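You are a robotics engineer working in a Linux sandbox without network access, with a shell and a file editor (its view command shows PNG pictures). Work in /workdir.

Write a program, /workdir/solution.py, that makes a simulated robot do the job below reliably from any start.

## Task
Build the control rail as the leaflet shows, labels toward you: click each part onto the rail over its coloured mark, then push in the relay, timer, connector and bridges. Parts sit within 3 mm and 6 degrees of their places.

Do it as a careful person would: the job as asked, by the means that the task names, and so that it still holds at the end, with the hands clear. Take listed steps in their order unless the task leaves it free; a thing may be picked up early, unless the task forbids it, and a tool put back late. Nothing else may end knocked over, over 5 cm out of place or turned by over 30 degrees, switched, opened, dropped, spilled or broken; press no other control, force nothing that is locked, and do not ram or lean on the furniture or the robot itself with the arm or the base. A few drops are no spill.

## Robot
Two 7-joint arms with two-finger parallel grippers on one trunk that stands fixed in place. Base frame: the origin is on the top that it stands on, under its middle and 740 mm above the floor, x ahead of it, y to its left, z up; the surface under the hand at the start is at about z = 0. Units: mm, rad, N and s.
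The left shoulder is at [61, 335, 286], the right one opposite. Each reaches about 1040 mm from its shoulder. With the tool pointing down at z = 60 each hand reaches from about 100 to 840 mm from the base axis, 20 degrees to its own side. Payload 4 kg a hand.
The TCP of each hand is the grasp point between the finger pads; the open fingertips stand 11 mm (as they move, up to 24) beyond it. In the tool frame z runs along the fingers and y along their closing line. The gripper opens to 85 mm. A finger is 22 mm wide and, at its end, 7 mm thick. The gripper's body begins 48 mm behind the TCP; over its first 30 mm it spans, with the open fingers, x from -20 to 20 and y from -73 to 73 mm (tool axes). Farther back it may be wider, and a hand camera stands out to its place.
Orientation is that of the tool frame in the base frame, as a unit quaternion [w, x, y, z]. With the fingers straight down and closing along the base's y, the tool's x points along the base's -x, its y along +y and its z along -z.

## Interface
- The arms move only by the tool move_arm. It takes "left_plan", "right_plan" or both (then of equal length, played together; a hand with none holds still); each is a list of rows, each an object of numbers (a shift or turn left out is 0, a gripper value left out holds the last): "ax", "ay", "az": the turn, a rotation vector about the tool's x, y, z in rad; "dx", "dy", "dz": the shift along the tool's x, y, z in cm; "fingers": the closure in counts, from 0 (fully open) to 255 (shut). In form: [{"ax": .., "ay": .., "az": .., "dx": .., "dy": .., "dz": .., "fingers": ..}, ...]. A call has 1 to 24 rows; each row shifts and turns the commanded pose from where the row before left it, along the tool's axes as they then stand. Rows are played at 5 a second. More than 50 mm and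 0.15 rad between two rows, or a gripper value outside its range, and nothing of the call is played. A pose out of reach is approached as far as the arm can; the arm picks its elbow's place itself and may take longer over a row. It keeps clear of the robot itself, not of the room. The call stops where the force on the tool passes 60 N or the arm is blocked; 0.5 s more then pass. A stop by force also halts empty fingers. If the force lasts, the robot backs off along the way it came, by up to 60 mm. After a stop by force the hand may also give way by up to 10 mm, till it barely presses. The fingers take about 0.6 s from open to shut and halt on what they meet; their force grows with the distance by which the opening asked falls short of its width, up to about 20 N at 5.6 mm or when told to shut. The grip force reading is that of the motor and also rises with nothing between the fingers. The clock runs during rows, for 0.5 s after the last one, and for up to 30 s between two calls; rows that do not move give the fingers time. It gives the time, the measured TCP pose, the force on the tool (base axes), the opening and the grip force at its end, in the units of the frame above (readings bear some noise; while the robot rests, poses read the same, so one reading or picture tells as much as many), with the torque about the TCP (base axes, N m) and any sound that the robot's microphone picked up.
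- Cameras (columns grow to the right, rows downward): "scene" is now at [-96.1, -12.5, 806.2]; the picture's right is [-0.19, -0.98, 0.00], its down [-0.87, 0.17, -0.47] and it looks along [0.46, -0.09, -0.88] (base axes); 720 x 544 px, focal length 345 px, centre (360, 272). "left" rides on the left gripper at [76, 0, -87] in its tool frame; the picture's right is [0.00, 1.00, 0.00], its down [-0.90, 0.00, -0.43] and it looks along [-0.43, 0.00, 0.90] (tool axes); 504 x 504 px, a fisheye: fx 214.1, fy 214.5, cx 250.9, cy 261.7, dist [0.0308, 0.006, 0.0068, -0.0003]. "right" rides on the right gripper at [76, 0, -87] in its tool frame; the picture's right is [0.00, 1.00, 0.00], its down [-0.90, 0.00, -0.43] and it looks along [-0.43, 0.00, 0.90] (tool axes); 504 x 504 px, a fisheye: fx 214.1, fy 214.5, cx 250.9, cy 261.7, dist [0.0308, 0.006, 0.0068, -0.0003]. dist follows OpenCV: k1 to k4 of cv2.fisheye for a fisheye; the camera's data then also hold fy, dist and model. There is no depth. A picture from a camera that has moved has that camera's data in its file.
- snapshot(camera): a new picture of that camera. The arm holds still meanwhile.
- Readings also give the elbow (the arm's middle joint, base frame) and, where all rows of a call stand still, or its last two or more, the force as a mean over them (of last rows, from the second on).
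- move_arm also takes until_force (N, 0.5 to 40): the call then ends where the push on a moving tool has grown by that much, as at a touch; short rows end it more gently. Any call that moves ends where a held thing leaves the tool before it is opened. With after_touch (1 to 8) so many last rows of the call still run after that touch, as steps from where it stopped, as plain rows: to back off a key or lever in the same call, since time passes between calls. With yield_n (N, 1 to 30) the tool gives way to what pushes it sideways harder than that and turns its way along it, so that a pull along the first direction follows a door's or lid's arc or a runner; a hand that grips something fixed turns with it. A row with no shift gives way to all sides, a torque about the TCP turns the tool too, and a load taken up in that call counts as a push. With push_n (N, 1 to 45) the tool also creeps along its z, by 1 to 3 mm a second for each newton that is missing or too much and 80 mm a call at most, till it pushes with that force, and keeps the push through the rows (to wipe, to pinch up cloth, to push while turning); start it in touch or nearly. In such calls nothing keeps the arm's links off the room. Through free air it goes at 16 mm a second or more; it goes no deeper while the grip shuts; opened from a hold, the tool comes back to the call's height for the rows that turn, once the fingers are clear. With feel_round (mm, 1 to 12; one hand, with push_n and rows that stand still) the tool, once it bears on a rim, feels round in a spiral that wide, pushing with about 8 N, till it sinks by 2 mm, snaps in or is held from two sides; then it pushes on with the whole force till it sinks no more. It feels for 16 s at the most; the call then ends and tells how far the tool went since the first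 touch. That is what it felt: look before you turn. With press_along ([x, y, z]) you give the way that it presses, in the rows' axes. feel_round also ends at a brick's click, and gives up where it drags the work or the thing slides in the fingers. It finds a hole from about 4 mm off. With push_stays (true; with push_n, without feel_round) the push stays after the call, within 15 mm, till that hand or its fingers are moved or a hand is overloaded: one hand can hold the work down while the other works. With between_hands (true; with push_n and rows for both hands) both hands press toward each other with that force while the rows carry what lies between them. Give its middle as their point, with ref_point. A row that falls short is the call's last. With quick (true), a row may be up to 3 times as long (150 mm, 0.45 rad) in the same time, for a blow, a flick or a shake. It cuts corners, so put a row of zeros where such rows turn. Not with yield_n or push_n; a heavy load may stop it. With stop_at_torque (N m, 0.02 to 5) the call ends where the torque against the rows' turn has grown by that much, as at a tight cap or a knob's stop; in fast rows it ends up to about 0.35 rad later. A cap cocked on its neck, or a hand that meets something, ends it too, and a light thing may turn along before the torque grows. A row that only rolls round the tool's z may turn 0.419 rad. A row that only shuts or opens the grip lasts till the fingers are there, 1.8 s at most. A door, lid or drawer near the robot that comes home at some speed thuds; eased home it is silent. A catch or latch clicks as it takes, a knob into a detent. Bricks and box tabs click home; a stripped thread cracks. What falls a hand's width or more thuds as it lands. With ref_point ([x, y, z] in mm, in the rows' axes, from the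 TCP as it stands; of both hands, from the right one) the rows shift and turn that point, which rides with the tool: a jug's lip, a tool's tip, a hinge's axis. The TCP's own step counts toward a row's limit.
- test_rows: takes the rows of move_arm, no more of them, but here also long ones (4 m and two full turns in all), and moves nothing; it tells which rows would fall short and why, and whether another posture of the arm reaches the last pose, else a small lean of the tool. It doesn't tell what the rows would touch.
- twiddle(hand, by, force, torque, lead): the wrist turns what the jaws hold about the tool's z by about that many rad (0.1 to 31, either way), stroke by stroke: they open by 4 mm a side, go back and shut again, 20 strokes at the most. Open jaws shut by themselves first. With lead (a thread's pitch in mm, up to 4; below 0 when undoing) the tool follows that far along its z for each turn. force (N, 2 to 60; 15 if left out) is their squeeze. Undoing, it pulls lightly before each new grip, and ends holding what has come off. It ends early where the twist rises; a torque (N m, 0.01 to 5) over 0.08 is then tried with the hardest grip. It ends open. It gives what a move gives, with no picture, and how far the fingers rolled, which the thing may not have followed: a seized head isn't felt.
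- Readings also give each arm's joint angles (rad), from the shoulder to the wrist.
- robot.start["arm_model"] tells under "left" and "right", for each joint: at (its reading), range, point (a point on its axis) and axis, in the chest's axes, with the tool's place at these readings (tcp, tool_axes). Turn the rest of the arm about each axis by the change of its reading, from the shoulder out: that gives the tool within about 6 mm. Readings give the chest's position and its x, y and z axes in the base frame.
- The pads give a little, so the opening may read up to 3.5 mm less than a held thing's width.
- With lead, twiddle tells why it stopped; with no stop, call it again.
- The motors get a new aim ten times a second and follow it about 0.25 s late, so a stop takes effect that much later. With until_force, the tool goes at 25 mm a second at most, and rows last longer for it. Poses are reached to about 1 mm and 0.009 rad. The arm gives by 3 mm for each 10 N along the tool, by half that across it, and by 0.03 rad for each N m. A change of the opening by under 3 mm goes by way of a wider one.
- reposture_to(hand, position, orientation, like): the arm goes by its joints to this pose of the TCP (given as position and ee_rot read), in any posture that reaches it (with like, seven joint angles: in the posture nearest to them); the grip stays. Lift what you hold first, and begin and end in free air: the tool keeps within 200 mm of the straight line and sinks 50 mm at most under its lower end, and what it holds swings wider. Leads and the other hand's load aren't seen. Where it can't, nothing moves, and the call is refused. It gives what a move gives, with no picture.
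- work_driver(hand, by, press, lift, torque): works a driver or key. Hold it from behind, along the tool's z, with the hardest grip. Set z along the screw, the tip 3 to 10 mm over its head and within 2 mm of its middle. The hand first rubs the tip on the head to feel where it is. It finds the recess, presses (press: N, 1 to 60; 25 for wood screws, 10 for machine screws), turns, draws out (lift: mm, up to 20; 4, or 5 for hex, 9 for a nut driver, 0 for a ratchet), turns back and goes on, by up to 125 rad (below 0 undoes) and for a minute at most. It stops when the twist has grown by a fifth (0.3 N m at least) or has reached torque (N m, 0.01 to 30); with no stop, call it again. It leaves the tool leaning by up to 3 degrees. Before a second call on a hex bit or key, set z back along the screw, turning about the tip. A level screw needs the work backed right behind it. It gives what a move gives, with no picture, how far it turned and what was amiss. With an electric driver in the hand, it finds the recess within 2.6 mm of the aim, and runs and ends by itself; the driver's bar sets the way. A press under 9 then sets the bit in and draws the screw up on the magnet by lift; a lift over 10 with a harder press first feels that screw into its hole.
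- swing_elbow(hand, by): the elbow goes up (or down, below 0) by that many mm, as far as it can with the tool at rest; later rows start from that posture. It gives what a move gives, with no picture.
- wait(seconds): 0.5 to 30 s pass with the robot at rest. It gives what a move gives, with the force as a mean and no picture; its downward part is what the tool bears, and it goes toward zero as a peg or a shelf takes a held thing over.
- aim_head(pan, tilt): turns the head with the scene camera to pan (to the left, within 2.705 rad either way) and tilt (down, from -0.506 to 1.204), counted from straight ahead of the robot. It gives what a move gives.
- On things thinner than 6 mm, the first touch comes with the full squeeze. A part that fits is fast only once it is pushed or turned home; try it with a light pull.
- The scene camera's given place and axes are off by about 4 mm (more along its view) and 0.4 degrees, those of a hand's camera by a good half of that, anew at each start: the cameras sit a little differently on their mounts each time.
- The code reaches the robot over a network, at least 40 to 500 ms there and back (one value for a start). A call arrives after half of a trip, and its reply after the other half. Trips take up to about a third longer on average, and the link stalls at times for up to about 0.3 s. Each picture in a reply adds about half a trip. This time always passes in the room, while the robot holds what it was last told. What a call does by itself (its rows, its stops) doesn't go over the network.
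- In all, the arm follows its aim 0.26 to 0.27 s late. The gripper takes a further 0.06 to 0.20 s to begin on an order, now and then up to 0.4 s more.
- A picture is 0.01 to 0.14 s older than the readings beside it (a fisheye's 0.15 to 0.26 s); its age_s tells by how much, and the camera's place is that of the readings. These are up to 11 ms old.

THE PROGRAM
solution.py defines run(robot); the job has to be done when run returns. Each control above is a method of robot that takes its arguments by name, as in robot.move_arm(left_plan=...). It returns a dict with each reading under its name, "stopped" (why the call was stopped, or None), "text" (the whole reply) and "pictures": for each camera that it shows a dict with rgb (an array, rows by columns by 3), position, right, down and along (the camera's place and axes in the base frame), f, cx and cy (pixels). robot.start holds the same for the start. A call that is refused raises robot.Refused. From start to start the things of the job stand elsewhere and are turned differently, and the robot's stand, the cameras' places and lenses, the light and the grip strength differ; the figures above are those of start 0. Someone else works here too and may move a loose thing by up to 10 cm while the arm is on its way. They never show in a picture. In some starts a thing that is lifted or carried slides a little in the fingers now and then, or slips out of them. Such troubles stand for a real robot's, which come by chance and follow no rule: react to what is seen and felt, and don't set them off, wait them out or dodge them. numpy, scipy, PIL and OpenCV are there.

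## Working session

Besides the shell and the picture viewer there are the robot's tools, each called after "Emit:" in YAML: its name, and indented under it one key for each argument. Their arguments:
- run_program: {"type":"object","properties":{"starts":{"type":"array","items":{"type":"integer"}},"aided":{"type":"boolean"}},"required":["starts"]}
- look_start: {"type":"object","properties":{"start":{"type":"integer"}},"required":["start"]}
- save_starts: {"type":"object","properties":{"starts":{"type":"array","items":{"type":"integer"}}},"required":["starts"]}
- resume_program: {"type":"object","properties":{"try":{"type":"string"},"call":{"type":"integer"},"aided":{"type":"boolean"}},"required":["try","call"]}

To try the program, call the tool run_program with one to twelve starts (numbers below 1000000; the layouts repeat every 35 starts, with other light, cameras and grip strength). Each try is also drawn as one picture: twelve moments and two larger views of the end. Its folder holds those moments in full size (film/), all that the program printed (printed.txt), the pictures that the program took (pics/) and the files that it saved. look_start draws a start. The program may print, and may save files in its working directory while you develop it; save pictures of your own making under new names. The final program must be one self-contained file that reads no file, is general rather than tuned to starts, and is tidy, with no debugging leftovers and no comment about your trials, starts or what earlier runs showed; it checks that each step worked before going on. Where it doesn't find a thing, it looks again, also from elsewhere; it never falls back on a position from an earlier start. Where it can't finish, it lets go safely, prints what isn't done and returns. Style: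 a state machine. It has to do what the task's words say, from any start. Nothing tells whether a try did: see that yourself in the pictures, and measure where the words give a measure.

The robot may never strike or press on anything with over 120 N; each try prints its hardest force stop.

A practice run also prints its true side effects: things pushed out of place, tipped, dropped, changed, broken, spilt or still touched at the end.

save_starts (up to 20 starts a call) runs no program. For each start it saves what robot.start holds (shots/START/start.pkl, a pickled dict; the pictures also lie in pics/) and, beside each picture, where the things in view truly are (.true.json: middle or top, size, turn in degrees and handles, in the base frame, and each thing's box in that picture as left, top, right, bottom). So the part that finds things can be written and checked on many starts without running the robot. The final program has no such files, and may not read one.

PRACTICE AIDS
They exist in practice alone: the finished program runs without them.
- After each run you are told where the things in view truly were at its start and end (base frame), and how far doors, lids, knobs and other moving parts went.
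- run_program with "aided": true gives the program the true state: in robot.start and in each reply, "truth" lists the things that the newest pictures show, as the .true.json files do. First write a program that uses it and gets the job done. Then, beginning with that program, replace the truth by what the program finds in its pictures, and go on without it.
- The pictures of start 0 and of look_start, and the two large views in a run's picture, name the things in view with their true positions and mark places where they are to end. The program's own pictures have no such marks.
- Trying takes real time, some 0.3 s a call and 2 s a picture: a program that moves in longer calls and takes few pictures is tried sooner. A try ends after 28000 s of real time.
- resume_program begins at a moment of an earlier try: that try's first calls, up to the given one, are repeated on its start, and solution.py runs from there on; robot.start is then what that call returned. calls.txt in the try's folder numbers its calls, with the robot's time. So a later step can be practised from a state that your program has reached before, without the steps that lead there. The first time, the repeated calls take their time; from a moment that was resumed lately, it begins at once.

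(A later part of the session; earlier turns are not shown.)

```bash
cd /workdir && head -30 runs/051_start3532/log.txt; cat runs/051_start3532/printed.txt; cat src/b_parts.py | sed -n 1,133p; cat src/c_gripper.py
```

```text
plan red bridge cpu 0
approach red bridge cpu 7
   163 348s repo l   [242.8 489.8 156. ] F [ 0.5  0.3 -0.3] g 85.0 0.1 
   164 352s repo l   [268.1 185.1 144.5] F [-0.5 -0.3 -0.5] g 85.0 0.0 
   165 352s move l 1x[0.0 0.0 0.0]  [268.1 185.1 144.2] F [0.2 0.2 0.1] g 85.0 0.1 
   view 1 left
drag red bridge cpu 7
   167 354s move l 1x[0.0 0.0 0.0] f255  [268.1 185.1 144.2] F [ 0.8 -0.6 -0.2] g 0.2 28.7 
   168 362s move l 6x[4.2 0.2 168.9] {'until_force': 6} [154.2 250.6  35.2] F [ 1.1 -0.2  0.9] g 0.2 28.6 
   169 363s move l 5x[3.6 -7.5 9.0] {'until_force': 4} [146.  256.9  36.2] F [ 0.   1.5 -0.7] g 0.2 29.3 
   170 365s move l 5x[5.1 -7.7 11.0] {'until_force': 4} [135.8 266.6  33.9] F [0.4 0.5 0.5] g 0.2 29.6 
   171 367s move l 5x[4.1 -8.3 8.4] {'until_force': 4} [127.4 275.7  34.5] F [-0.1 -0.4  0.2] g 0.2 28.7 
   172 368s move l 5x[3.1 -8.1 9.1] {'until_force': 4} [118.7 281.4  35.3] F [ 0.1  0.  -0.2] g 0.2 29.3 
   173 369s move l 1x[1.2 -0.6 1.3]  [118.8 281.3  35.3] F [-0.9 -0.5  0.2] g 0.2 28.9 
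   174 370s move l 1x[0.9 -0.5 1.0]  [118.7 281.4  35.3] F [-0.1  0.2 -0.1] g 0.2 28.9 
   175 371s move l 1x[0.7 -0.4 0.8]  [118.8 281.3  35.3] F [0.7 0.6 0.6] g 0.2 29.5 
   176 374s move l 20x[0.0 9.2 7.7] {'until_force': 2.5} [118.8 280.4  27.9] F [0.  0.2 0. ] g 0.2 29.0 stopped in row 15 (left hand): the force on the tool changed by as much as was asked; the commanded pose now lies on the row's line, as far along as the tool go
   177 375s move l 1x[0.0 1.5 1.3]  [119.1 281.2  27.9] F [-0.1  0.2  5. ] g 0.2 28.7 
   178 379s move l 17x[-14.8 31.0 -37.6] {'until_force': 15} [155.9 246.6  26.3] F [ 0.  -0.3  0. ] g 0.2 28.9 
   179 381s move l 4x[-0.1 -0.0 -22.0]  [172.6 239.3  40.6] F [ 0.3  0.1 -0.8] g 0.2 29.2 
   180 383s move l 8x[-0.3 -0.0 -124.8]  [257.1 197.8 122.1] F [-0.1 -0.2  0. ] g 0.2 28.9 
search red bridge cpu 7
   181 386s repo l   [420.  330.3 290.9] F [-0.1  0.7 -0.5] g 0.2 29.2 
   182 389s repo r   [203.7 220.  169.7] F [-0.1  0.3  0.9] g 85.3 0.1 
   183 390s move r 1x[0.0 0.0 0.0]  [203.9 219.9 170.2] F [-0.7 -0.6 -0.5] g 85.3 0.0 
   view 2 right
   185 392s move l 1x[0.0 0.0 0.0] f0  [420.  330.1 290.4] F [0.4 0.8 0.1] g 85.1 0.0 
   186 395s repo r   [ 139.  -126.6  302.1] F [-0.5 -0.1 -0.9] g 85.3 0.0 
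   187 398s repo l   [178.  151.4 170.1] F [ 0.   0.3 -0.9] g 85.1 0.1 
   188 399s move l 1x[0.0 0.0 0.0]  [178.3 151.3 170.1] F [ 0.1 -1.   0.5] g 85.1 0.1 
plan 2 ('drag', 'left', array([ 98.6, 295.1,   4.2])) [([98.0, 295.0, 5.0], -51.0, 90), ([415.0, 77.0, 5.0], 66.0, 90)]
plan 3 ('set_down', 'right', array([143.1, 308.2,  18.8])) [([101.0, 293.0, 5.0], -50.0, 90), ([415.0, 77.0, 5.0], 66.0, 90)]
Not done: not fitted: power supply, breaker, black socket, teal socket, grey terminal, grey terminal, grey terminal, grey terminal, blue terminal, blue terminal, green terminal, green terminal, end stop, relay, timer, connector, red bridge, blue bridge; the red bridge is off its mark.
sim 435 s, cpu 10 s, calls 204, views 7


# ------------------------------------------------------------------------------- the kit's parts

BOARD_TOP, RAIL_TOP, FOOT = 11.7, 19.4, 5.7
SEAT = RAIL_TOP - FOOT
TRAY_TOP, TRAY_FLOOR = 16., 4.
COLOURS = ['plain', 'dark', 'red', 'orange', 'yellow', 'green', 'teal', 'blue']


def footed(width, span, top):
    """A body on the two feet that reach round the rail."""
    return [box(width, span, FOOT, top), box(width, (18.6, span / 2), 0, FOOT), box(width, (-span / 2, -18.6), 0, FOOT)]


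def pocketed(width, span, floor, top, x, y):
    """A footed body with a pocket, x wide, between the limits y."""
    return footed(width, span, floor) + [
        box(width, (-span / 2, y[0]), floor, top), box(width, (y[1], span / 2), floor, top),
        box((-width / 2, -x / 2), y, floor, top), box((x / 2, width / 2), y, floor, top)]


def circles(xs, ys, z, radius=3.2):
    """The borders of screw heads or other round marks."""
    ring = [(radius * math.cos(a), radius * math.sin(a)) for a in np.arange(7) * np.pi / 3]
    return [((x + a[0], y + a[1], z), (x + b[0], y + b[1], z)) for x in xs for y in ys for a, b in zip(ring, ring[1:])]


class Kind:
    """A kind of part. holds are the boxes that may be gripped; to fit it, the first one is gripped along y.

    paint lists boxes within which it has another colour; lines are the borders of its prints."""

    def __init__(self, name, colour, boxes, holds, paint=(), lines=(), step=3., two_way=True):
        self.name, self.colour, self.two_way = name, colour, two_way
        self.shape = Shape(boxes, lines, step)
        self.holds = [np.array(h, float) for h in holds]
        self.paint = np.full(len(self.shape.skin), COLOURS.index(colour))
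        for other, region in paint:
            self.paint[Shape([region], step=0).distance(self.shape.skin) < 0] = COLOURS.index(other)
        self.twins = [np.eye(4), pose(R=rot('z', 180))][:1 + two_way]


def socket(name, colour):
    return Kind(name, colour, pocketed(21.8, 55.8, 20, 27.8, 16.8, (-14.9, 14.9)), [box(22, 56, 2, 28)],
                [('plain', box(16, y, 27, 29)) for y in ((-25, -19), (19, 25))], circles((-5, 5), (-22, 22), 27.8))


def terminal(name, colour, paint=(), lines=outline(4.6, 4.6, 45.8)):
    labels = [('plain', box(10, y, 30, 32)) for y in ((-25, -18.5), (18.5, 25))]
    return Kind(name, colour, footed(11.9, 51.8, 31) + [box(11.9, 36, 31, 45.8)],
                [box(12, 36, 31, 46), box(12, 52, 2, 31)], labels + list(paint),
                lines + circles([0], (-11.5, 11.5), 45.8))


def plug(name, colour, x, y, z, marks, lines):
    return Kind(name, colour, [box(x - .7, y - .7, .1, z - .4)], [box(x, y, 0, z)],
                [('dark', box(mx, my, z - 1, z)) for mx, my in marks], lines, step=2.)


def bridge(name, colour):
    pins = [box((x - 1.7, x + 1.7), 2.4, 1.5, 11.3) for x in (-6.2, 6.2)]
    return Kind(name, colour, [box(22.3, 8.4, 11.3, 26.7)] + pins, [box(23, 9, 11, 27), box(17, 8, 0, 27)],
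                [('plain', box(30, 30, 0, 11.2))], step=2.)


SUPPLY = Kind('power supply', 'plain', pocketed(39.6, 55.9, 47, 55.9, 24.8, (-21.5, -10.6)), [box(40, 56, 6, 56)],
              [('blue', box(34, (-4, 24), 55, 57))], outline(34, (-4, 24), 55.9), step=4., two_way=False)
TOGGLE = box(13.4, (-13.9, -7.5), 55.8, 62.3)
BREAKER = Kind('breaker', 'plain', footed(17.8, 55.9, 39.6) + [box(17.8, 35.8, 39.6, 55.8), TOGGLE],
               [box(18, 36, 40, 56), box(18, 56, 2, 40)], [('dark', box(14, (-14, -7), 56, 63))],
               circles([0], (-23, 23), 39.6), two_way=False)
BLACK_SOCKET, TEAL_SOCKET = socket('black socket', 'dark'), socket('teal socket', 'teal')
GREY, BLUE = terminal('grey terminal', 'plain'), terminal('blue terminal', 'blue')
GREEN = terminal('green terminal', 'green', [('yellow', box(13, 13, 15, 47))], outline(11.9, 13, 45.8)[::2])
END_STOP = Kind('end stop', 'dark', footed(9.7, 45.8, 21.2) + [box(9.7, 29.6, 21.2, 37.5)],
                [box(10, 30, 21, 38), box(10, 46, 2, 21)], lines=circles([0], [0], 37.5))
RELAY = plug('relay', 'orange', 16, 29, 36, [(7, 12)], outline(7, 12, 35.6))
TIMER = plug('timer', 'yellow', 16, 29, 36, [(6, 9)], circles([0], [0], 36.2, 5))
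CONNECTOR = plug('connector', 'green', 24, 10, 26, [], circles((-7.5, 0, 7.5), [0], 25.6, 1.8))
RED_BRIDGE, BLUE_BRIDGE = bridge('red bridge', 'red'), bridge('blue bridge', 'blue')
SOCKETS, BLOCKS, BRIDGES = (BLACK_SOCKET, TEAL_SOCKET), (RELAY, TIMER, CONNECTOR), (RED_BRIDGE, BLUE_BRIDGE)

# The leaflet's steps: the rail's parts from the left, then each plug with its hosts and its seat in them.
ON_RAIL = [SUPPLY, BREAKER, BLACK_SOCKET, TEAL_SOCKET] + 4 * [GREY] + 2 * [BLUE] + 2 * [GREEN] + [END_STOP]
PLUGS = [(RELAY, (2,), (0, 0, 20)), (TIMER, (3,), (0, 0, 20)), (CONNECTOR, (0,), (0, -16.05, 47)),
         (RED_BRIDGE, (4, 5), (0, 0, 35)), (RED_BRIDGE, (6, 7), (0, 0, 35)), (BLUE_BRIDGE, (8, 9), (0, 0, 35))]
KIT = ON_RAIL + [kind for kind, _, _ in PLUGS]
KINDS = list(dict.fromkeys(KIT))
VIVID = [kind for kind in KINDS if kind.paint.max() > 1]
WIDTHS = np.array([np.ptp(kind.holds[0][:, 0]) for kind in ON_RAIL])
MARKS = np.cumsum(WIDTHS + .4) - (WIDTHS + .4) / 2 - (WIDTHS + .4).sum() / 2


def board_shape():
    """The board with its rail, its own end stop and its marks, about the middle of the marks."""
    lines = []
    borders = [-106.1, 106.1] + [MARKS[i] - WIDTHS[i] / 2 - .2 for i in (2, 3, 4, 8, 10, 12)]
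    for s in (-1, 1):
        lines += [((u - w / 2 + 2, s * 39.45, BOARD_TOP), (u + w / 2 - 2, s * 39.45, BOARD_TOP))
                  for u, w in zip(MARKS, WIDTHS)]
        lines += [((u, s * y, BOARD_TOP), (u, s * (y + 4), BOARD_TOP)) for u in borders for y in (22, 26, 30, 34)]
    rail = [box((-131.9, 126.9), y, RAIL_TOP - 1, RAIL_TOP) for y in ((12.5, 17.55), (-17.55, -12.5))]
    stop = [box((-116.8, -107.1), 45.6, RAIL_TOP, 34.8), box((-116.8, -107.1), 29.6, 34.8, 51)]
    return Shape([box((-152.4, 146.7), 119.55, 0, BOARD_TOP)] + rail + stop, lines, 6.)


def tray_shape(pockets):
    """A tray with pockets, each given by its middle and its size."""
    holes = sorted((x - w / 2, x + w / 2, y - d / 2, y + d / 2) for x, y, w, d in pockets)
    levels = sorted({-105, 105} | {y for hole in holes for y in hole[2:]})
    boxes = [box(200, 210, 0, TRAY_FLOOR)]
    for band in zip(levels, levels[1:]):
        walls = [-100] + [x for hole in holes if hole[2] < np.mean(band) < hole[3] for x in hole[:2]] + [100]
        boxes += [box(span, band, TRAY_FLOOR, TRAY_TOP) for span in zip(walls[::2], walls[1::2])]
    return Shape(boxes, step=6.)


BOARD = board_shape()
POCKETS = [[(x, y, 13, 53) for x in (-72, -36, 0, 36) for y in (67.3, -18.5)] + [(72, 67.3, 11, 47)]
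           + [(x, -85.5, 17, 5) for x in (-60, 0, 60)],
           [(x, 44.5, w, 57) for x, w in ((-70, 41), (-12, 23), (30, 23), (69.5, 19))]
           + [(-60, -50, 17, 30), (0, -50, 17, 30), (60, -50, 25, 11)]]
TRAYS = [tray_shape(pockets) for pockets in POCKETS]


class Part(Thing):
    """A part of the kit. score is the evidence for it in the pictures, support the share of its edges that was seen."""

    def __init__(self, kind, T):
        super().__init__(kind.shape, T)
        self.kind, self.score, self.support = kind, 0., 0.
        self.step = None    # the leaflet's step in which it was fitted


# ------------------------------------------------------------------------------------- gripper

PAD_WIDTH = 22.
CAMERA = np.array([76., 0., -87.])


def tip_reach(gap):
    """How far the fingertips stand beyond the TCP at an opening."""
    return math.sqrt(57.3 ** 2 - (gap / 2 - 5.3) ** 2) - 32.7


def closure(gap):
    return int(np.clip((85.2 - gap) / .334, 0, 255))


def finger_links(gap):
    """One finger's links as (spheres' centres, radius), in the tool frame."""
    y, tip = gap / 2, tip_reach(gap)
    knuckle, root = np.array([y + 7.5, tip - 44.5]), np.array([13.2, -77.5])
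    elbow = np.array([y + 25.5, tip - 51])
    swing = math.atan2(*(knuckle - root)[::-1]) - .87
    crank = np.array([30.6, -83.5]) + 31.7 * np.array([math.cos(swing - .12), math.sin(swing - .12)])

    def link(a, b, xs, n):
        return np.array([(x, *p) for x in xs for p in np.linspace(a, b, n)])

    pad = [(x, y + dy, tip - dz) for dy in (0, 7.5) for dz in (0, 4, 9, 15, 22, 30, 38)
           for x in np.linspace(-11, 11, 7 if dz == 0 else 3)]
    return [(np.array(pad), 0.), (link((y + 9.5, tip - 10), (y + 9.5, tip - 28), (-3.5, 3.5), 4), 4.),
            (link((y + 10, tip - 32), elbow, (-6.5, 6.5), 4), 7.), (link(knuckle, root, (-12, 0, 12), 7), 7.5),
            (link(elbow, crank, (-7, 7), 5), 8.)]


PALM = [(np.array([(x, y, -86.) for x in (-18, 18) for y in (-24, 0, 24)]), 20.),
        (np.array([(x, y, -68.) for x in (-31, 31) for y in (-17, 0, 17)]), 7.), (np.array([(0, 0, -118.)]), 42.)]
BEHIND_LENS = [(np.array([(78, 0, -103.), (56, 0, -122.)]), 24.),
               (np.array([(58, y, -158.) for y in (-26, 0, 26)]), 23.),
               (np.array([(0, 0, -160.), (0, 0, -200.)]), 46.)]


def hand_pieces(gap):
    links = finger_links(gap)
    return links + [(p * (1, -1, 1), r) for p, r in links] + PALM


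def hand_balls(gap, load=None):
    """The gripper with its camera and with the part that it holds, in the tool frame."""
    pieces = hand_pieces(gap) + BEHIND_LENS + ([(load.corners, 0.)] if load else [])
    return Balls(np.concatenate([p for p, _ in pieces]), np.concatenate([[r] * len(p) for p, r in pieces]))
```

```bash
cd /workdir && cat src/i_plan.py; cat dev/shim.py
```

```text
# ------------------------------------------------------------------------------------- planning

STEEPEST = 62.    # the most that the tool may lean at the table
TURN_COST = 8.    # the cost of each quarter turn that is left for another pick
DRAG = 50.        # how far a part that cannot be gripped is drawn into the open
FACES = [np.eye(3), rot('y', 90), rot('y', -90), rot('x', 90), rot('x', -90), rot('x', 180)]
Grip = namedtuple('Grip', 'tool width span opening cost')   # tool is in the part's frame; span is the width, if askew
Reach = namedtuple('Reach', 'tool hover joints cost')       # joints is the posture at hover, clear above tool
Pick = namedtuple('Pick', 'part arm grip reach purpose more cost')    # more is the number of picks still to follow


def hover_over(T, hand):
    """The pose on the way out from T at which the hand is high enough to travel."""
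    return pose(way_out(T) * max(CRUISE - hand.bottom(T), 25) / way_out(T)[2]) @ T


def clearances(tools, hand, obstacles, enough=6.):
    """For each of some similar tool poses, the hand's least distance from the table and the obstacles."""
    found = [np.zeros(0)]
    for i in range(0, len(tools), 64):
        points = hand.centres @ tools[i:i + 64, :3, :3].transpose(0, 2, 1) + tools[i:i + 64, None, :3, 3]
        least = np.minimum(points[..., 2] - hand.radii, enough)
        middles = points.mean(0)
        spread = length(points - middles).max(0) + hand.radii
        for obstacle in obstacles:
            near = obstacle.distance(middles) - spread < enough
            if near.any():
                least[:, near] = np.minimum(least[:, near], obstacle.distance(points[:, near]) - hand.radii[near])
        found.append(least.min(1))
    return np.concatenate(found)


def grips_on(kind, hold, R, offsets, depths):
    """Tool poses in a part's frame that grip a hold with the tool turned by R; the width gripped; their costs."""
    middle, width = hold.mean(0), round(abs(R[:, 1]) @ (hold[1] - hold[0]))
    ticks = [[middle[k]] if abs(R[k, 1]) > .5 else spaced(*hold[:, k], 1.) for k in range(3)]
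    face = (np.stack(np.meshgrid(*ticks), -1).reshape(-1, 3) - middle) @ R
    offsets, tips = np.array(offsets, float), face[:, 2].min() - .5 + np.array(depths)
    across, along = 1. * (abs(face[:, 0] - offsets[:, None]) < PAD_WIDTH / 2), 1. * (face[:, 2] < tips[:, None])
    area = across @ along.T + 1e-6
    lever = (across * face[:, 0]) @ along.T / area - (kind.shape.middle - middle) @ R[:, 0]
    i, j = np.nonzero(area > 45)
    tools = np.tile(pose(R=R), (len(i), 1, 1))
    tools[:, :3, 3] = middle + np.c_[offsets[i], np.zeros(len(i)), tips[j] - tip_reach(width)] @ R.T
    return tools, width, 70 / area[i, j] + abs(lever[i, j]) / 15


def resting(kind, R):
    """The pose of a part that is turned by R and stands on the table at the origin."""
    return pose(-R @ kind.shape.middle * (1, 1, 0) - UP * (kind.shape.corners @ R[2]).min(), R)


def squared(R, k):
    """The turn R, with that one of its axes which is nearest to the frame's axis k laid along it."""
    axis = R[:, abs(R[k]).argmax()]
    return Rotation.align_vectors([np.eye(3)[k] * np.sign(axis[k])], [axis])[0].as_matrix() @ R


def squeezed(part):
    """A part in the tool frame, once the pads have centred and squared it."""
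    return Part(part.kind, pose(part.middle * (1, 0, 1), squared(part.pose[:3, :3], 1)) @ pose(-part.shape.middle))


def settled(part):
    """A part as it comes to rest on the table."""
    return Part(part.kind, pose(part.middle * (1, 1, 0)) @ resting(part.kind, squared(part.pose[:3, :3], 2)))


def turns_needed(kind, R):
    """How many quarter turns a part is from standing upright or, for a bridge, from that or from lying flat."""
    turns = lean_of(R[:3, 2]) / 90
    return round(turns * (1 - abs(R[2, 1])) if kind in BRIDGES else turns, 1)


class Planner:
    """Chooses grips and postures that keep clear of everything."""

    def __init__(self, rig, bench):
        self.rig, self.bench = rig, bench
        self.failed = []    # arms with tool poses that did not work
        self.used = []      # spots on which a part was set down

    def obstacles(self, place, but=None):
        bench = self.bench
        things = bench.fixed + bench.loose + bench.tall + MAST + [arm.column for arm in self.rig.arms]
        return [thing for thing in things if thing is not but and thing.distance(place[None])[0] < 300]

    def reach(self, arm, T, width, load, empty=False):
        """How an arm comes down to T; with its load or, if empty, to fetch it. None if it cannot."""
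        laden = hand_balls(width, load)
        found = self.rig.best_posture(arm, T, hand_balls(width), 3.)
        hover = hover_over(T, hand_balls(85) if empty else laden)
        if not found or any(arm.follow(found[0], high) is None for high in (hover, hover_over(T, laden))):
            return None
        joints = arm.follow(found[0], hover)
        if arm.clearance(joints, hand_balls(85) if empty else laden, self.rig.fixtures(arm)) < 5:
            return None
        repeats = sum(length((T - U)[:3, 3]) < 40 and angle_of(inv(U) @ T) < 20
                      for other, U in self.failed if other is arm)
        room = gap_to(placed(T, laden.centres), laden.radii, [self.rig.other(arm).column], 70.)
        return Reach(T, hover, joints, .5 * found[1] + 2.5 * repeats + (70 - room) / 20)

    def best_grip(self, part, tools, width, costs, skew=0):
        """The best of some grips that is free to be taken, or None. A skew turns the hand about the vertical."""
        obstacles = self.obstacles(part.middle)
        if not len(tools) or lean_of(-(part.pose @ tools[0])[:3, 2]) > STEEPEST:
            return None
        span = width
        if skew:
            tools = inv(part.pose) @ pose(part.middle, rot('z', skew)) @ pose(-part.middle) @ part.pose @ tools
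            span = 2 * abs(local(tools[0], part.shape.corners)[:, 1]).max()
        order = np.argsort(costs)
        order = order[clearances(part.pose @ tools[order], hand_balls(span + 3), obstacles, 1.) >= .9]
        way = way_out(part.pose @ tools[0])
        path = np.array([pose(way * h) for h in (4, 8, 13, 19, 26, 35, 48, 65, 90)])
        best = None
        for i, opening in itertools.product(order[np.unique(np.geomspace(1, len(order), 24).astype(int)) - 1]
                                            if len(order) else (), (span + 15, span + 7)):
            if best is None or costs[i] + 4 / 6 < best.cost:
                T, hand = part.pose @ tools[i], hand_balls(opening)
                room = min(clearances(path @ T, hand, obstacles).min(), clearances(T[None], hand, obstacles)[0] * 5)
                if room > 1.5 and (best is None or costs[i] + 4 / room < best.cost):
                    best = Grip(tools[i], width, span, min(opening, 85), costs[i] + 4 / room)
        return best

    def mounting(self, arm, load, width, goal):
        """How an arm brings the part in its hand to its place, or None."""
        obstacles, found = self.obstacles(goal[:3, 3]), []
        for twin in load.kind.twins:
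            T = goal @ twin @ inv(load.pose)
            room = min(clearances(T[None], hand_balls(width + more), obstacles)[0] for more in (0, 6))
            reach = room > -.3 and lean_of(-T[:3, 2]) < 20 and self.reach(arm, T, width, load)
            found += [reach._replace(cost=reach.cost + 1 / np.clip(room, .3, 3))] if reach else []
        return min(found, key=lambda reach: reach.cost, default=None)

    def fetchers(self, kind, goal):
        """The arms that should pick a part up: those that reach its place or, for a bridge, their partners."""
        tools = [goal @ facing_down(UP * 60, yaw) for yaw in (0, 180)]
        able = [arm for arm in self.rig.arms if any(self.rig.best_posture(arm, T, hand_balls(40)) for T in tools)]
        return [self.rig.other(arm) for arm in able] if kind in BRIDGES else able

    def free_spots(self, arm, fetchers, but):
        """The roomiest places on the bare table that an arm and one of the fetchers reach."""
        bench = self.bench
        spots = bench.cells[4:-4:3, 18:-18:3].reshape(-1, 3) * (1, 1, 0)
        easy = {arm: abs(length((spots - arm.shoulder)[:, :2]) - 485) < 175 for arm in self.rig.arms}
        spots = spots[easy[arm] & np.any([easy[other] for other in fetchers or [arm]], 0) & (spots[:, 0] > 100)]
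        things = [thing for thing in bench.fixed + bench.loose + bench.leads if thing is not but]
        room = np.min([thing.shape.hull.distance(local(thing.pose, spots + UP * 10)) for thing in things]
                      + [thing.distance(spots + UP * z) - 60 for thing in bench.tall + MAST for z in (10, 70)]
                      + [other.column.distance(spots) - 90 for other in self.rig.arms], 0)
        worth = np.minimum(room, 65) - .04 * length(spots - bench.board.middle)
        for place in self.used + [T[:3, 3] for _, T in self.failed]:
            worth -= 25 * (length((spots - place)[:, :2]) < 50)
        chosen = []
        for _ in range(8):
            chosen.append(spots[worth.argmax()])
            worth[length(spots - chosen[-1]) < 70] = -1e9
        return chosen

    def set_downs(self, arm, load, width, goal, but=None):
        """Ways to set the part in an arm's hand down on the table: the most upright first, the best at each spot."""
        kind, hands = load.kind, [hand_balls(width + 12), hand_balls(width, load)]
        spots = self.free_spots(arm, self.fetchers(kind, goal), but)
        for R in sorted(FACES, key=lambda R: (turns_needed(kind, R), abs(R[2]) @ kind.shape.size)):
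            T = resting(kind, R) @ inv(load.pose)
            lift = max(0., 1 - clearances(T[None], hand_balls(width), [])[0])
            for rank, spot in enumerate(spots) if lean_of(-T[:3, 2]) < STEEPEST + 3 and lift < 3 else ():
                obstacles, found = self.obstacles(spot, but), []
                for yaw in range(0, 360, 45):
                    U = pose(spot + UP * lift, rot('z', yaw)) @ T
                    path = np.array([raised(U, h) for h in (6, 30, 60)])
                    if all(clearances(path, hand, obstacles).min() > 5.5 for hand in hands):
                        found += filter(None, [self.reach(arm, U, width, load)])
                for reach in sorted(found, key=lambda reach: reach.cost)[:2]:
                    yield reach._replace(cost=reach.cost + .2 * rank + TURN_COST * turns_needed(kind, R))

    def leads_on(self, part, goal):
        """Whether a part, were it to lie so, could be picked up in a way that takes it nearer to its place."""
        turns = turns_needed(part.kind, part.pose[:3, :3])
        self.bench.loose.append(part)
        picks = self.weigh(part, (self.picks_to_set_down if turns else self.picks_to_fit)(part, goal), 3)
        self.bench.loose.remove(part)
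        return any(pick.more <= turns and pick.reach.cost < 2.5 for pick in picks)

    def setting_down(self, arm, load, width, goal):
        """How an arm sets the part in its hand down so that it is best picked up again; or None."""
        ways = sorted(itertools.islice(self.set_downs(arm, load, width, goal), 12), key=lambda reach: reach.cost)
        good = (way for way in ways if way.cost < ways[0].cost + TURN_COST / 2
                and self.leads_on(settled(Part(load.kind, way.tool @ load.pose)), goal))
        return next(itertools.chain(good, ways), None)

    def pressing(self, part):
        """An arm, and how it brings its shut fingers onto the top of a fitted part; or None."""
        obstacles, top = self.obstacles(part.middle), part.kind.holds[0][1, 2] + tip_reach(0)
        for x, y, yaw in itertools.product((0, 3, -3, 6, -6, 10), (0, 8), (0, 180)):
            T = part.pose @ facing_down((x, y, top), yaw)
            if clearances(raised(T, 3)[None], hand_balls(0), obstacles)[0] > 2:
                ways = [(arm, self.reach(arm, T, 0, None)) for arm in self.rig.arms]
                if any(reach for _, reach in ways):
                    return min([way for way in ways if way[1]], key=lambda way: way[1].cost)
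        return None

    def meeting(self, giver, load, width):
        """Where an arm offers a bridge, held by its ends, to the other one: the Reach of each, or None."""
        taker, found = self.rig.other(giver), []
        for x, z in itertools.product((330, 280, 380, 230), (165, 220)):
            T = facing_down((x, 0, z), math.copysign(90, taker.shoulder[1]), 45)
            T = T if (T @ load.pose)[2, 2] > 0 else T @ pose(R=rot('z', 180))
            offer = self.rig.best_posture(giver, T, hand_balls(width, load), 20.)
            for yaw in (0, 180) if offer else ():
                U = T @ load.pose @ facing_down((0, 0, load.kind.holds[0][1, 2] - 7 + tip_reach(9)), yaw)
                hover = U @ pose((0, 0, -75))
                take = self.rig.best_posture(taker, hover, hand_balls(85), 20.)
                if take and taker.follow(take[0], U) is not None:
                    repeats = sum(length((V - T)[:3, 3]) < 30 or length((V - U)[:3, 3]) < 30 for _, V in self.failed)
                    found.append((Reach(T, T, offer[0], .3 * offer[1] + repeats + z / 200),
                                  Reach(U, hover, take[0], .3 * take[1])))
        return min(found, key=lambda pair: pair[0].cost + pair[1].cost, default=None)

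    def picks_to_mount(self, part, goal):
        """Picks after which the part can go straight to its place."""
        obstacles = self.obstacles(goal[:3, 3], part)
        for yaw in (0, 180):
            tools, width, costs = grips_on(part.kind, part.kind.holds[0], rot('z', yaw) @ rot('y', 180), range(-9, 10),
                                           (7, 9, 11, 12, 13, 16, 20, 24))
            for twin in part.kind.twins:
                room = np.minimum(*(clearances(goal @ twin @ tools, hand_balls(width + more), obstacles, 3.)
                                    for more in (0, 6)))
                keep = room > 1
                grip = self.best_grip(part, tools[keep], width, costs[keep] + 3 / room[keep] - .5)
                for arm in self.rig.arms if grip else ():
                    yield arm, grip, 'carry', lambda load: self.mounting(arm, load, width, goal)

    def picks_to_hand_over(self, part, goal):
        """Picks of a lying bridge by its ends that leave its top free."""
        for yaw, pitch in itertools.product((90, 270), (90, -90)):
            R = rot('z', yaw) @ rot('y', pitch)
            tools, width, costs = grips_on(part.kind, part.kind.holds[0], R, [-12 * R[2, 0]], (7, 8))
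            grip = self.best_grip(part, tools, width, costs + 1)
            for arm in self.fetchers(part.kind, goal) if grip else ():
                yield arm, grip, 'hand_over', lambda load: (self.meeting(arm, load, width) or [None])[0]

    def picks_to_fit(self, part, goal):
        yield from self.picks_to_mount(part, goal)
        if part.kind in BRIDGES:
            yield from self.picks_to_hand_over(part, goal)

    def picks_to_set_down(self, part, goal, skews=(0,)):
        """Picks after which the part can be set down in the open, turned toward upright."""
        kind, options = part.kind, []
        closings = [*rot('z', [0, 90, 180, 270]), *rot('x', [90, -90])]
        for hold, closing, pitch in itertools.product(kind.holds, closings, range(0, 360, 15)):
            turn = closing @ rot('y', pitch)
            leans = [lean_of(-R @ turn[:, 2]) for R in [part.pose[:3, :3]] + FACES]
            faces = [(turns_needed(kind, FACES[i]), lean, i) for i, lean in enumerate(leans[1:]) if lean <= STEEPEST]
            across_pins = kind in BRIDGES and hold is kind.holds[1]
            if leans[0] <= STEEPEST and faces and not (across_pins and (pitch % 90 or not round(turn[2, 1]))):
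                turns, lean, i = min(faces)
                tools, width, costs = grips_on(kind, hold, turn, range(-12, 13, 3), np.arange(6, 28, 1.5))
                lift = np.maximum(0, 1.5 - clearances(resting(kind, FACES[i]) @ tools, hand_balls(width), []))
                costs += TURN_COST * turns + (leans[0] / 55) ** 2 + (lean / 55) ** 2 + lift / 2
                costs += 2 * across_pins
                if (lift < 3).any():
                    options.append((costs[lift < 3].min(), tools[lift < 3], width, costs[lift < 3], turns))
        for (_, tools, width, costs, turns), skew in itertools.product(sorted(options, key=lambda o: o[0]), skews):
            grip = self.best_grip(part, tools, width, costs + 3 - TURN_COST * turns + abs(skew) / 15, skew)
            for arm in self.rig.arms if grip else ():
                yield arm, grip, 'set_down', lambda load: next(self.set_downs(arm, load, width, goal, part), None)

    def ways_to_drag(self, part, obstacles):
        """The level shifts by which a part can slide and stay on the table, those into most room first."""
        skin = placed(raised(part.pose, 2), part.shape.skin)

        def room(points, enough):
            return gap_to(points, np.zeros(len(points)), obstacles, enough)

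        ways = [way for way in DRAG * rot('z', np.arange(0, 360, 20))[:, :, 0]
                if length((self.bench.cells - part.middle - way)[..., :2]).min() < 5
                and all(room(skin + share * way, 0) > room(skin, 0) - 1 for share in (.1, .25, .5, .75, 1))]
        return sorted(ways, key=lambda way: -room(part.middle + way + UP * np.array([[15], [30]]), 90))

    def picks_to_drag(self, part):
        """Picks in which the shut fingertips press on a part's top. Their reach is that of the drag's end."""
        obstacles = [Balls(thing.centres, thing.radii - SPARE) if isinstance(thing, Balls) else thing
                     for thing in self.obstacles(part.middle, part)]
        skin, hand = placed(part.pose, part.shape.skin), hand_balls(0)
        top = skin[skin[:, 2] > skin[:, 2].max() - 1.5]
        turns = [rot('z', yaw) @ rot('x', 180 + lean) for yaw in range(0, 360, 20) for lean in (0, 35, -35, 50, -50)]
        for (rank, way), R in itertools.product(enumerate(self.ways_to_drag(part, obstacles)), turns):
            tip = R @ (0, -7.5 * np.sign(R[2, 1].round(3)), tip_reach(0))
            tools = np.array([pose(point - tip, R) for point in top])
            room = np.min([clearances(pose(share * way) @ tools, hand, obstacles) for share in (0, .3, .6, 1)], 0)
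            costs = np.where(room > 1, 4 / np.maximum(room, 1) + length(top - top.mean(0)) / 8 + abs(R[2, 1]), np.inf)
            T, cost = tools[costs.argmin()], costs.min() + .3 * rank
            for arm in self.rig.arms if cost < np.inf else ():
                reach = self.reach(arm, pose(way + 6 * UP) @ T, 0, None, empty=True)
                if reach and arm.follow(reach.joints, T) is not None:
                    yield Pick(part, arm, Grip(inv(part.pose) @ T, 0, 0, 0, cost), reach, 'drag', 1, cost + reach.cost)

    def weigh(self, part, options, enough=8):
        """The first few options that an arm can carry out, with their whole costs."""
        picks = []
        for arm, grip, purpose, onward in options:
            load = Part(part.kind, inv(grip.tool))
            reach = self.reach(arm, part.pose @ grip.tool, grip.width, load, empty=True)
            then = reach and onward(load)
            if then:
                more = 1 + turns_needed(part.kind, (then.tool @ load.pose)[:3, :3]) if purpose == 'set_down' else 0
                picks.append(Pick(part, arm, grip, reach, purpose, more, grip.cost + reach.cost + then.cost))
            if len(picks) >= enough:
                break
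        return picks

    def pick(self, parts, goal, aside=False):
        """The best way to pick up one of the parts for the goal or, with aside, to take it out of the way; or None."""
        picks = [pick for part in parts if not aside for pick in self.weigh(part, self.picks_to_fit(part, goal))]
        for part in parts:
            if min([pick.cost for pick in picks], default=99) > 6.5:
                picks += self.weigh(part, self.picks_to_set_down(part, goal), 6)
        for part in parts:
            if min([pick.cost for pick in picks], default=99) > 13:
                picks += self.weigh(part, self.picks_to_set_down(part, goal, (12, -12, 24, -24)), 4)
        return min(picks, key=lambda pick: pick.cost, default=None)


# ---- dev shim
import pickle, os, time, traceback
np.set_printoptions(precision=2,suppress=True,linewidth=200)
LOG=open('log.txt','w',buffering=1); ST=dict(n=0,v=0,state='',job=None,truth=None)
def note(r):
    return ' | '.join(l for l in r['text'].split('\n') if not l.startswith(('time','left_','right_','chest','head','left joints','right joints')))
def log(*a): print(*a,file=LOG)
class Rb:
    def __init__(s,r): s.r=r; s.start=r.start; s.Refused=r.Refused
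    def __getattr__(s,k):
        def f(**kw):
            try: r=getattr(s.r,k)(**kw)
            except s.Refused as e: log('   REFUSED',k,kw.get('hand'),np.round(kw.get('position',0)),e,np.array(kw.get('like',0)),'from',ST['job'].rig.reading.get(kw.get('hand','left')+'_joint angles')); raise
            ST['n']+=1
            if r.get('truth'): ST['truth']=r['truth']
            if k!='snapshot':
                h=kw.get('hand') or ('left' if 'left_plan' in kw else 'right'); rows=kw.get(h+'_plan')
                d='' if not rows else '%dx[%s]'%(len(rows),' '.join('%.1f'%(10*sum(x.get(c,0) for x in rows)) for c in('dx','dy','dz')))+(' f%d'%rows[0]['fingers'] if 'fingers' in rows[0] else '')
                log('   %d %.0fs'%(ST['n'],r['time']),k[:4],h[0],d,{a:b for a,b in kw.items() if a not in('hand','position','like','orientation',h+'_plan')} or '',np.array(r[h+'_position']),'F',np.array(r[h+'_force']),'g',r[h+'_finger_gap'],r[h+'_grip_force'],note(r)[:160])
            return r
        return f
_bi=Bench.__init__
def bi(s,table,board,trays,leaflet): _bi(s,table,board,trays,leaflet); s.table,s.leaflet=table,leaflet
Bench.__init__=bi
def dump(t): return dict(kind=t.kind.name,pose=t.pose,score=t.score,support=t.support,step=t.step)
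def state_of(j):
    b=j.bench
    return dict(table=b.table,leaflet=b.leaflet,board=b.board.pose,trays=[(TRAYS.index(t.shape),t.pose) for t in b.trays],loose=[dump(p) for p in b.loose],fitted=[dump(p) for p in b.fitted],leads=[dump(p) for p in b.leads],
        arms={a.name:dict(mount=a.mount,load=a.load and dump(a.load),seen=a.seen and dump(a.seen),width=a.width,tool=a.tool,joints=a.joints,gap=a.gap) for a in j.rig.arms},arm=j.arm and j.arm.name,lost_at=j.lost_at,snaps=j.rig.snaps-j.rig.pops)
_look=Rig.look
def look(s,arm):
    v=_look(s,arm); j=ST['job']; ST['v']+=1
    log('   view',ST['v'],arm.name)
    pickle.dump(dict(jpg=cv2.imencode('.png',v.rgb)[1],given=v.given,pose=v.pose,focal=v.focal,centre=v.centre,lens=v.lens,tool=v.tool,gap=v.gap,arm=arm.name,other=v.bodies[-1].centres,other_r=v.bodies[-1].radii,truth=ST['truth'],state=ST['state'],job=state_of(j),call=ST['n']),open('v%03d.pkl'%ST['v'],'wb'))
    return v
Rig.look=look
def load_state(j,d):
    K={k.name:k for k in KINDS}
    def mk(x):
        p=Part(K[x['kind']],x['pose']); p.score,p.support,p.step=x['score'],x['support'],x['step']; return p
    b=j.bench=Bench(d['table'],Thing(BOARD,d['board']),[Thing(TRAYS[k],T) for k,T in d['trays']],d['leaflet'])
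    b.loose,b.fitted,b.leads=[[mk(x) for x in d[k]] for k in('loose','fitted','leads')]
    j.rig.room=b.tall; j.lookout,j.planner=Lookout(j.rig,b),Planner(j.rig,b); j.lost_at=d['lost_at']; j.rig.snaps=d.get('snaps',sum(p.kind not in BRIDGES for p in b.fitted))
    for a in j.rig.arms:
        x=d['arms'][a.name]; a.mount=x['mount']; a.load=x['load'] and mk(x['load']); a.width=x['width']; a.seen=x['seen'] and mk(x['seen'])
        if d['arm']==a.name: j.arm=a
def true_near(kind,P):
    c=[t for t in ST['truth'] or [] if t['name'].split()[-1]==kind.name.split()[-1] and 'centre' in t]
    return min(c,key=lambda t:length(np.array(t['centre'])-P),default=None)
_fl=Lookout.find_load
def fl(s,arm,view):
    r=_fl(s,arm,view); ac=unit(np.cross((0,1,0),arm.load.middle-CAMERA)); t=true_near(r.kind,arm.held.middle)
    log('   HELD',r.kind.name,ST['state'],'v',ST['v'],'across %.1f rot %.1f slip %.1f/%.1f sup %.2f'%((r.middle-arm.load.middle)@ac,np.degrees(offset(arm.load.pose,r.pose)[1][1]),slip(r,arm.load),slip(r,arm.seen) if arm.seen else -1,r.support),
        t and 'true %s tilt %s'%((local(arm.tool,t['centre'])-arm.load.middle).round(1),t.get('tilt')))
    return r
Lookout.find_load=fl
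_press=Job.press
def press(s,T):
    n=s.rig.snaps; r=_press(s,T); log('   PRESS',s.arm.load.kind.name,s.arm.name,r,'snap',s.rig.snaps-n,'pops',s.rig.pops,(s.bench.board.pose[:3,:3].T@(s.arm.tool-T)[:3,3]).round(1)); return r
Job.press=press
_verify=Job.verify
def verify(s):
    p=s.bench.fitted[-1]; a=local(s.bench.board.pose,p.pose[:3,3]); r=_verify(s); b=local(s.bench.board.pose,p.pose[:3,3]); m=MARKS[p.step] if p.step<13 else a[0]; t=true_near(p.kind,p.middle)
    log('   FIT',p.kind.name,'tool %.1f seen %.1f'%(a[0]-m,b[0]-m),t and 'true %s'%(local(p.pose,t['centre'])-p.shape.middle).round(1)); return r
verify.__name__='verify'; Job.verify=verify
RESUME=None
def run(robot):
    t0=time.process_time(); rb=Rb(robot)
    if RESUME:
        d=pickle.load(open(RESUME,'rb')); rb.start=dict(robot.start); rb.start.setdefault('arm_model',d['arm_model'])
    j=ST['job']=Job(rb); state=j.find_room
    if RESUME:
        load_state(j,d); j.lookout.field=d['field']; state=getattr(j,d['next']); ST['n']=d['call']
        j.lookout.field=next((_look(j.rig,a) for a in j.rig.arms if a.gap>80),None)
    while state:
        ST['state']=state.__name__
        log(state.__name__, KIT[j.step].name if j.bench and j.step<19 else '','cpu %.0f'%(time.process_time()-t0))
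        if state.__name__=='grasp':
            p=j.pick; log('   PICK',p.part.middle.round(),'up %.0f'%lean_of(p.part.pose[:3,2]),p.arm.name,p.purpose,'tip',placed(p.grip.tool,(0,0,tip_reach(p.grip.width))).round(1),'w',p.grip.width,p.grip.opening,'lean %.0f'%lean_of(-p.reach.tool[:3,2]),'cost %.1f'%p.cost,'seen %.2f %.0f'%(p.part.support,p.part.score))
        if state.__name__ in('plan','carry','hand_over','set_down','search'):
            try: pickle.dump(dict(state_of(j),next=state.__name__,call=ST['n'],arm_model=rb.start['arm_model'],field=None),open('s%04d.pkl'%ST['n'],'wb'))
            except Exception as e: log('nosave',e)
        try: state=state()
        except Setback as e: ST['sb']=ST.get('sb',0)+1; ST['sb']<9 and print('%s %d: %s'%(ST['state'],ST['n'],str(e)[:48])); log('SETBACK',e); state=j.recover
        except Exception:
            tb=traceback.format_exc(); print('BUG',ST['n'],tb[-600:]); log('BUG',tb); state=j.recover; ST['bugs']=ST.get('bugs',0)+1
            if ST['bugs']>4: break
        if RESUME and j.lookout.field is None and not any(a.load for a in j.rig.arms) and j.rig.arms[0].gap>80: j.lookout.field=_look(j.rig,j.rig.arms[0])
    print('sim %.0f s, cpu %.0f s, calls %d, views %d'%(j.rig.reading['time'],time.process_time()-t0,ST['n'],ST['v']))
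```

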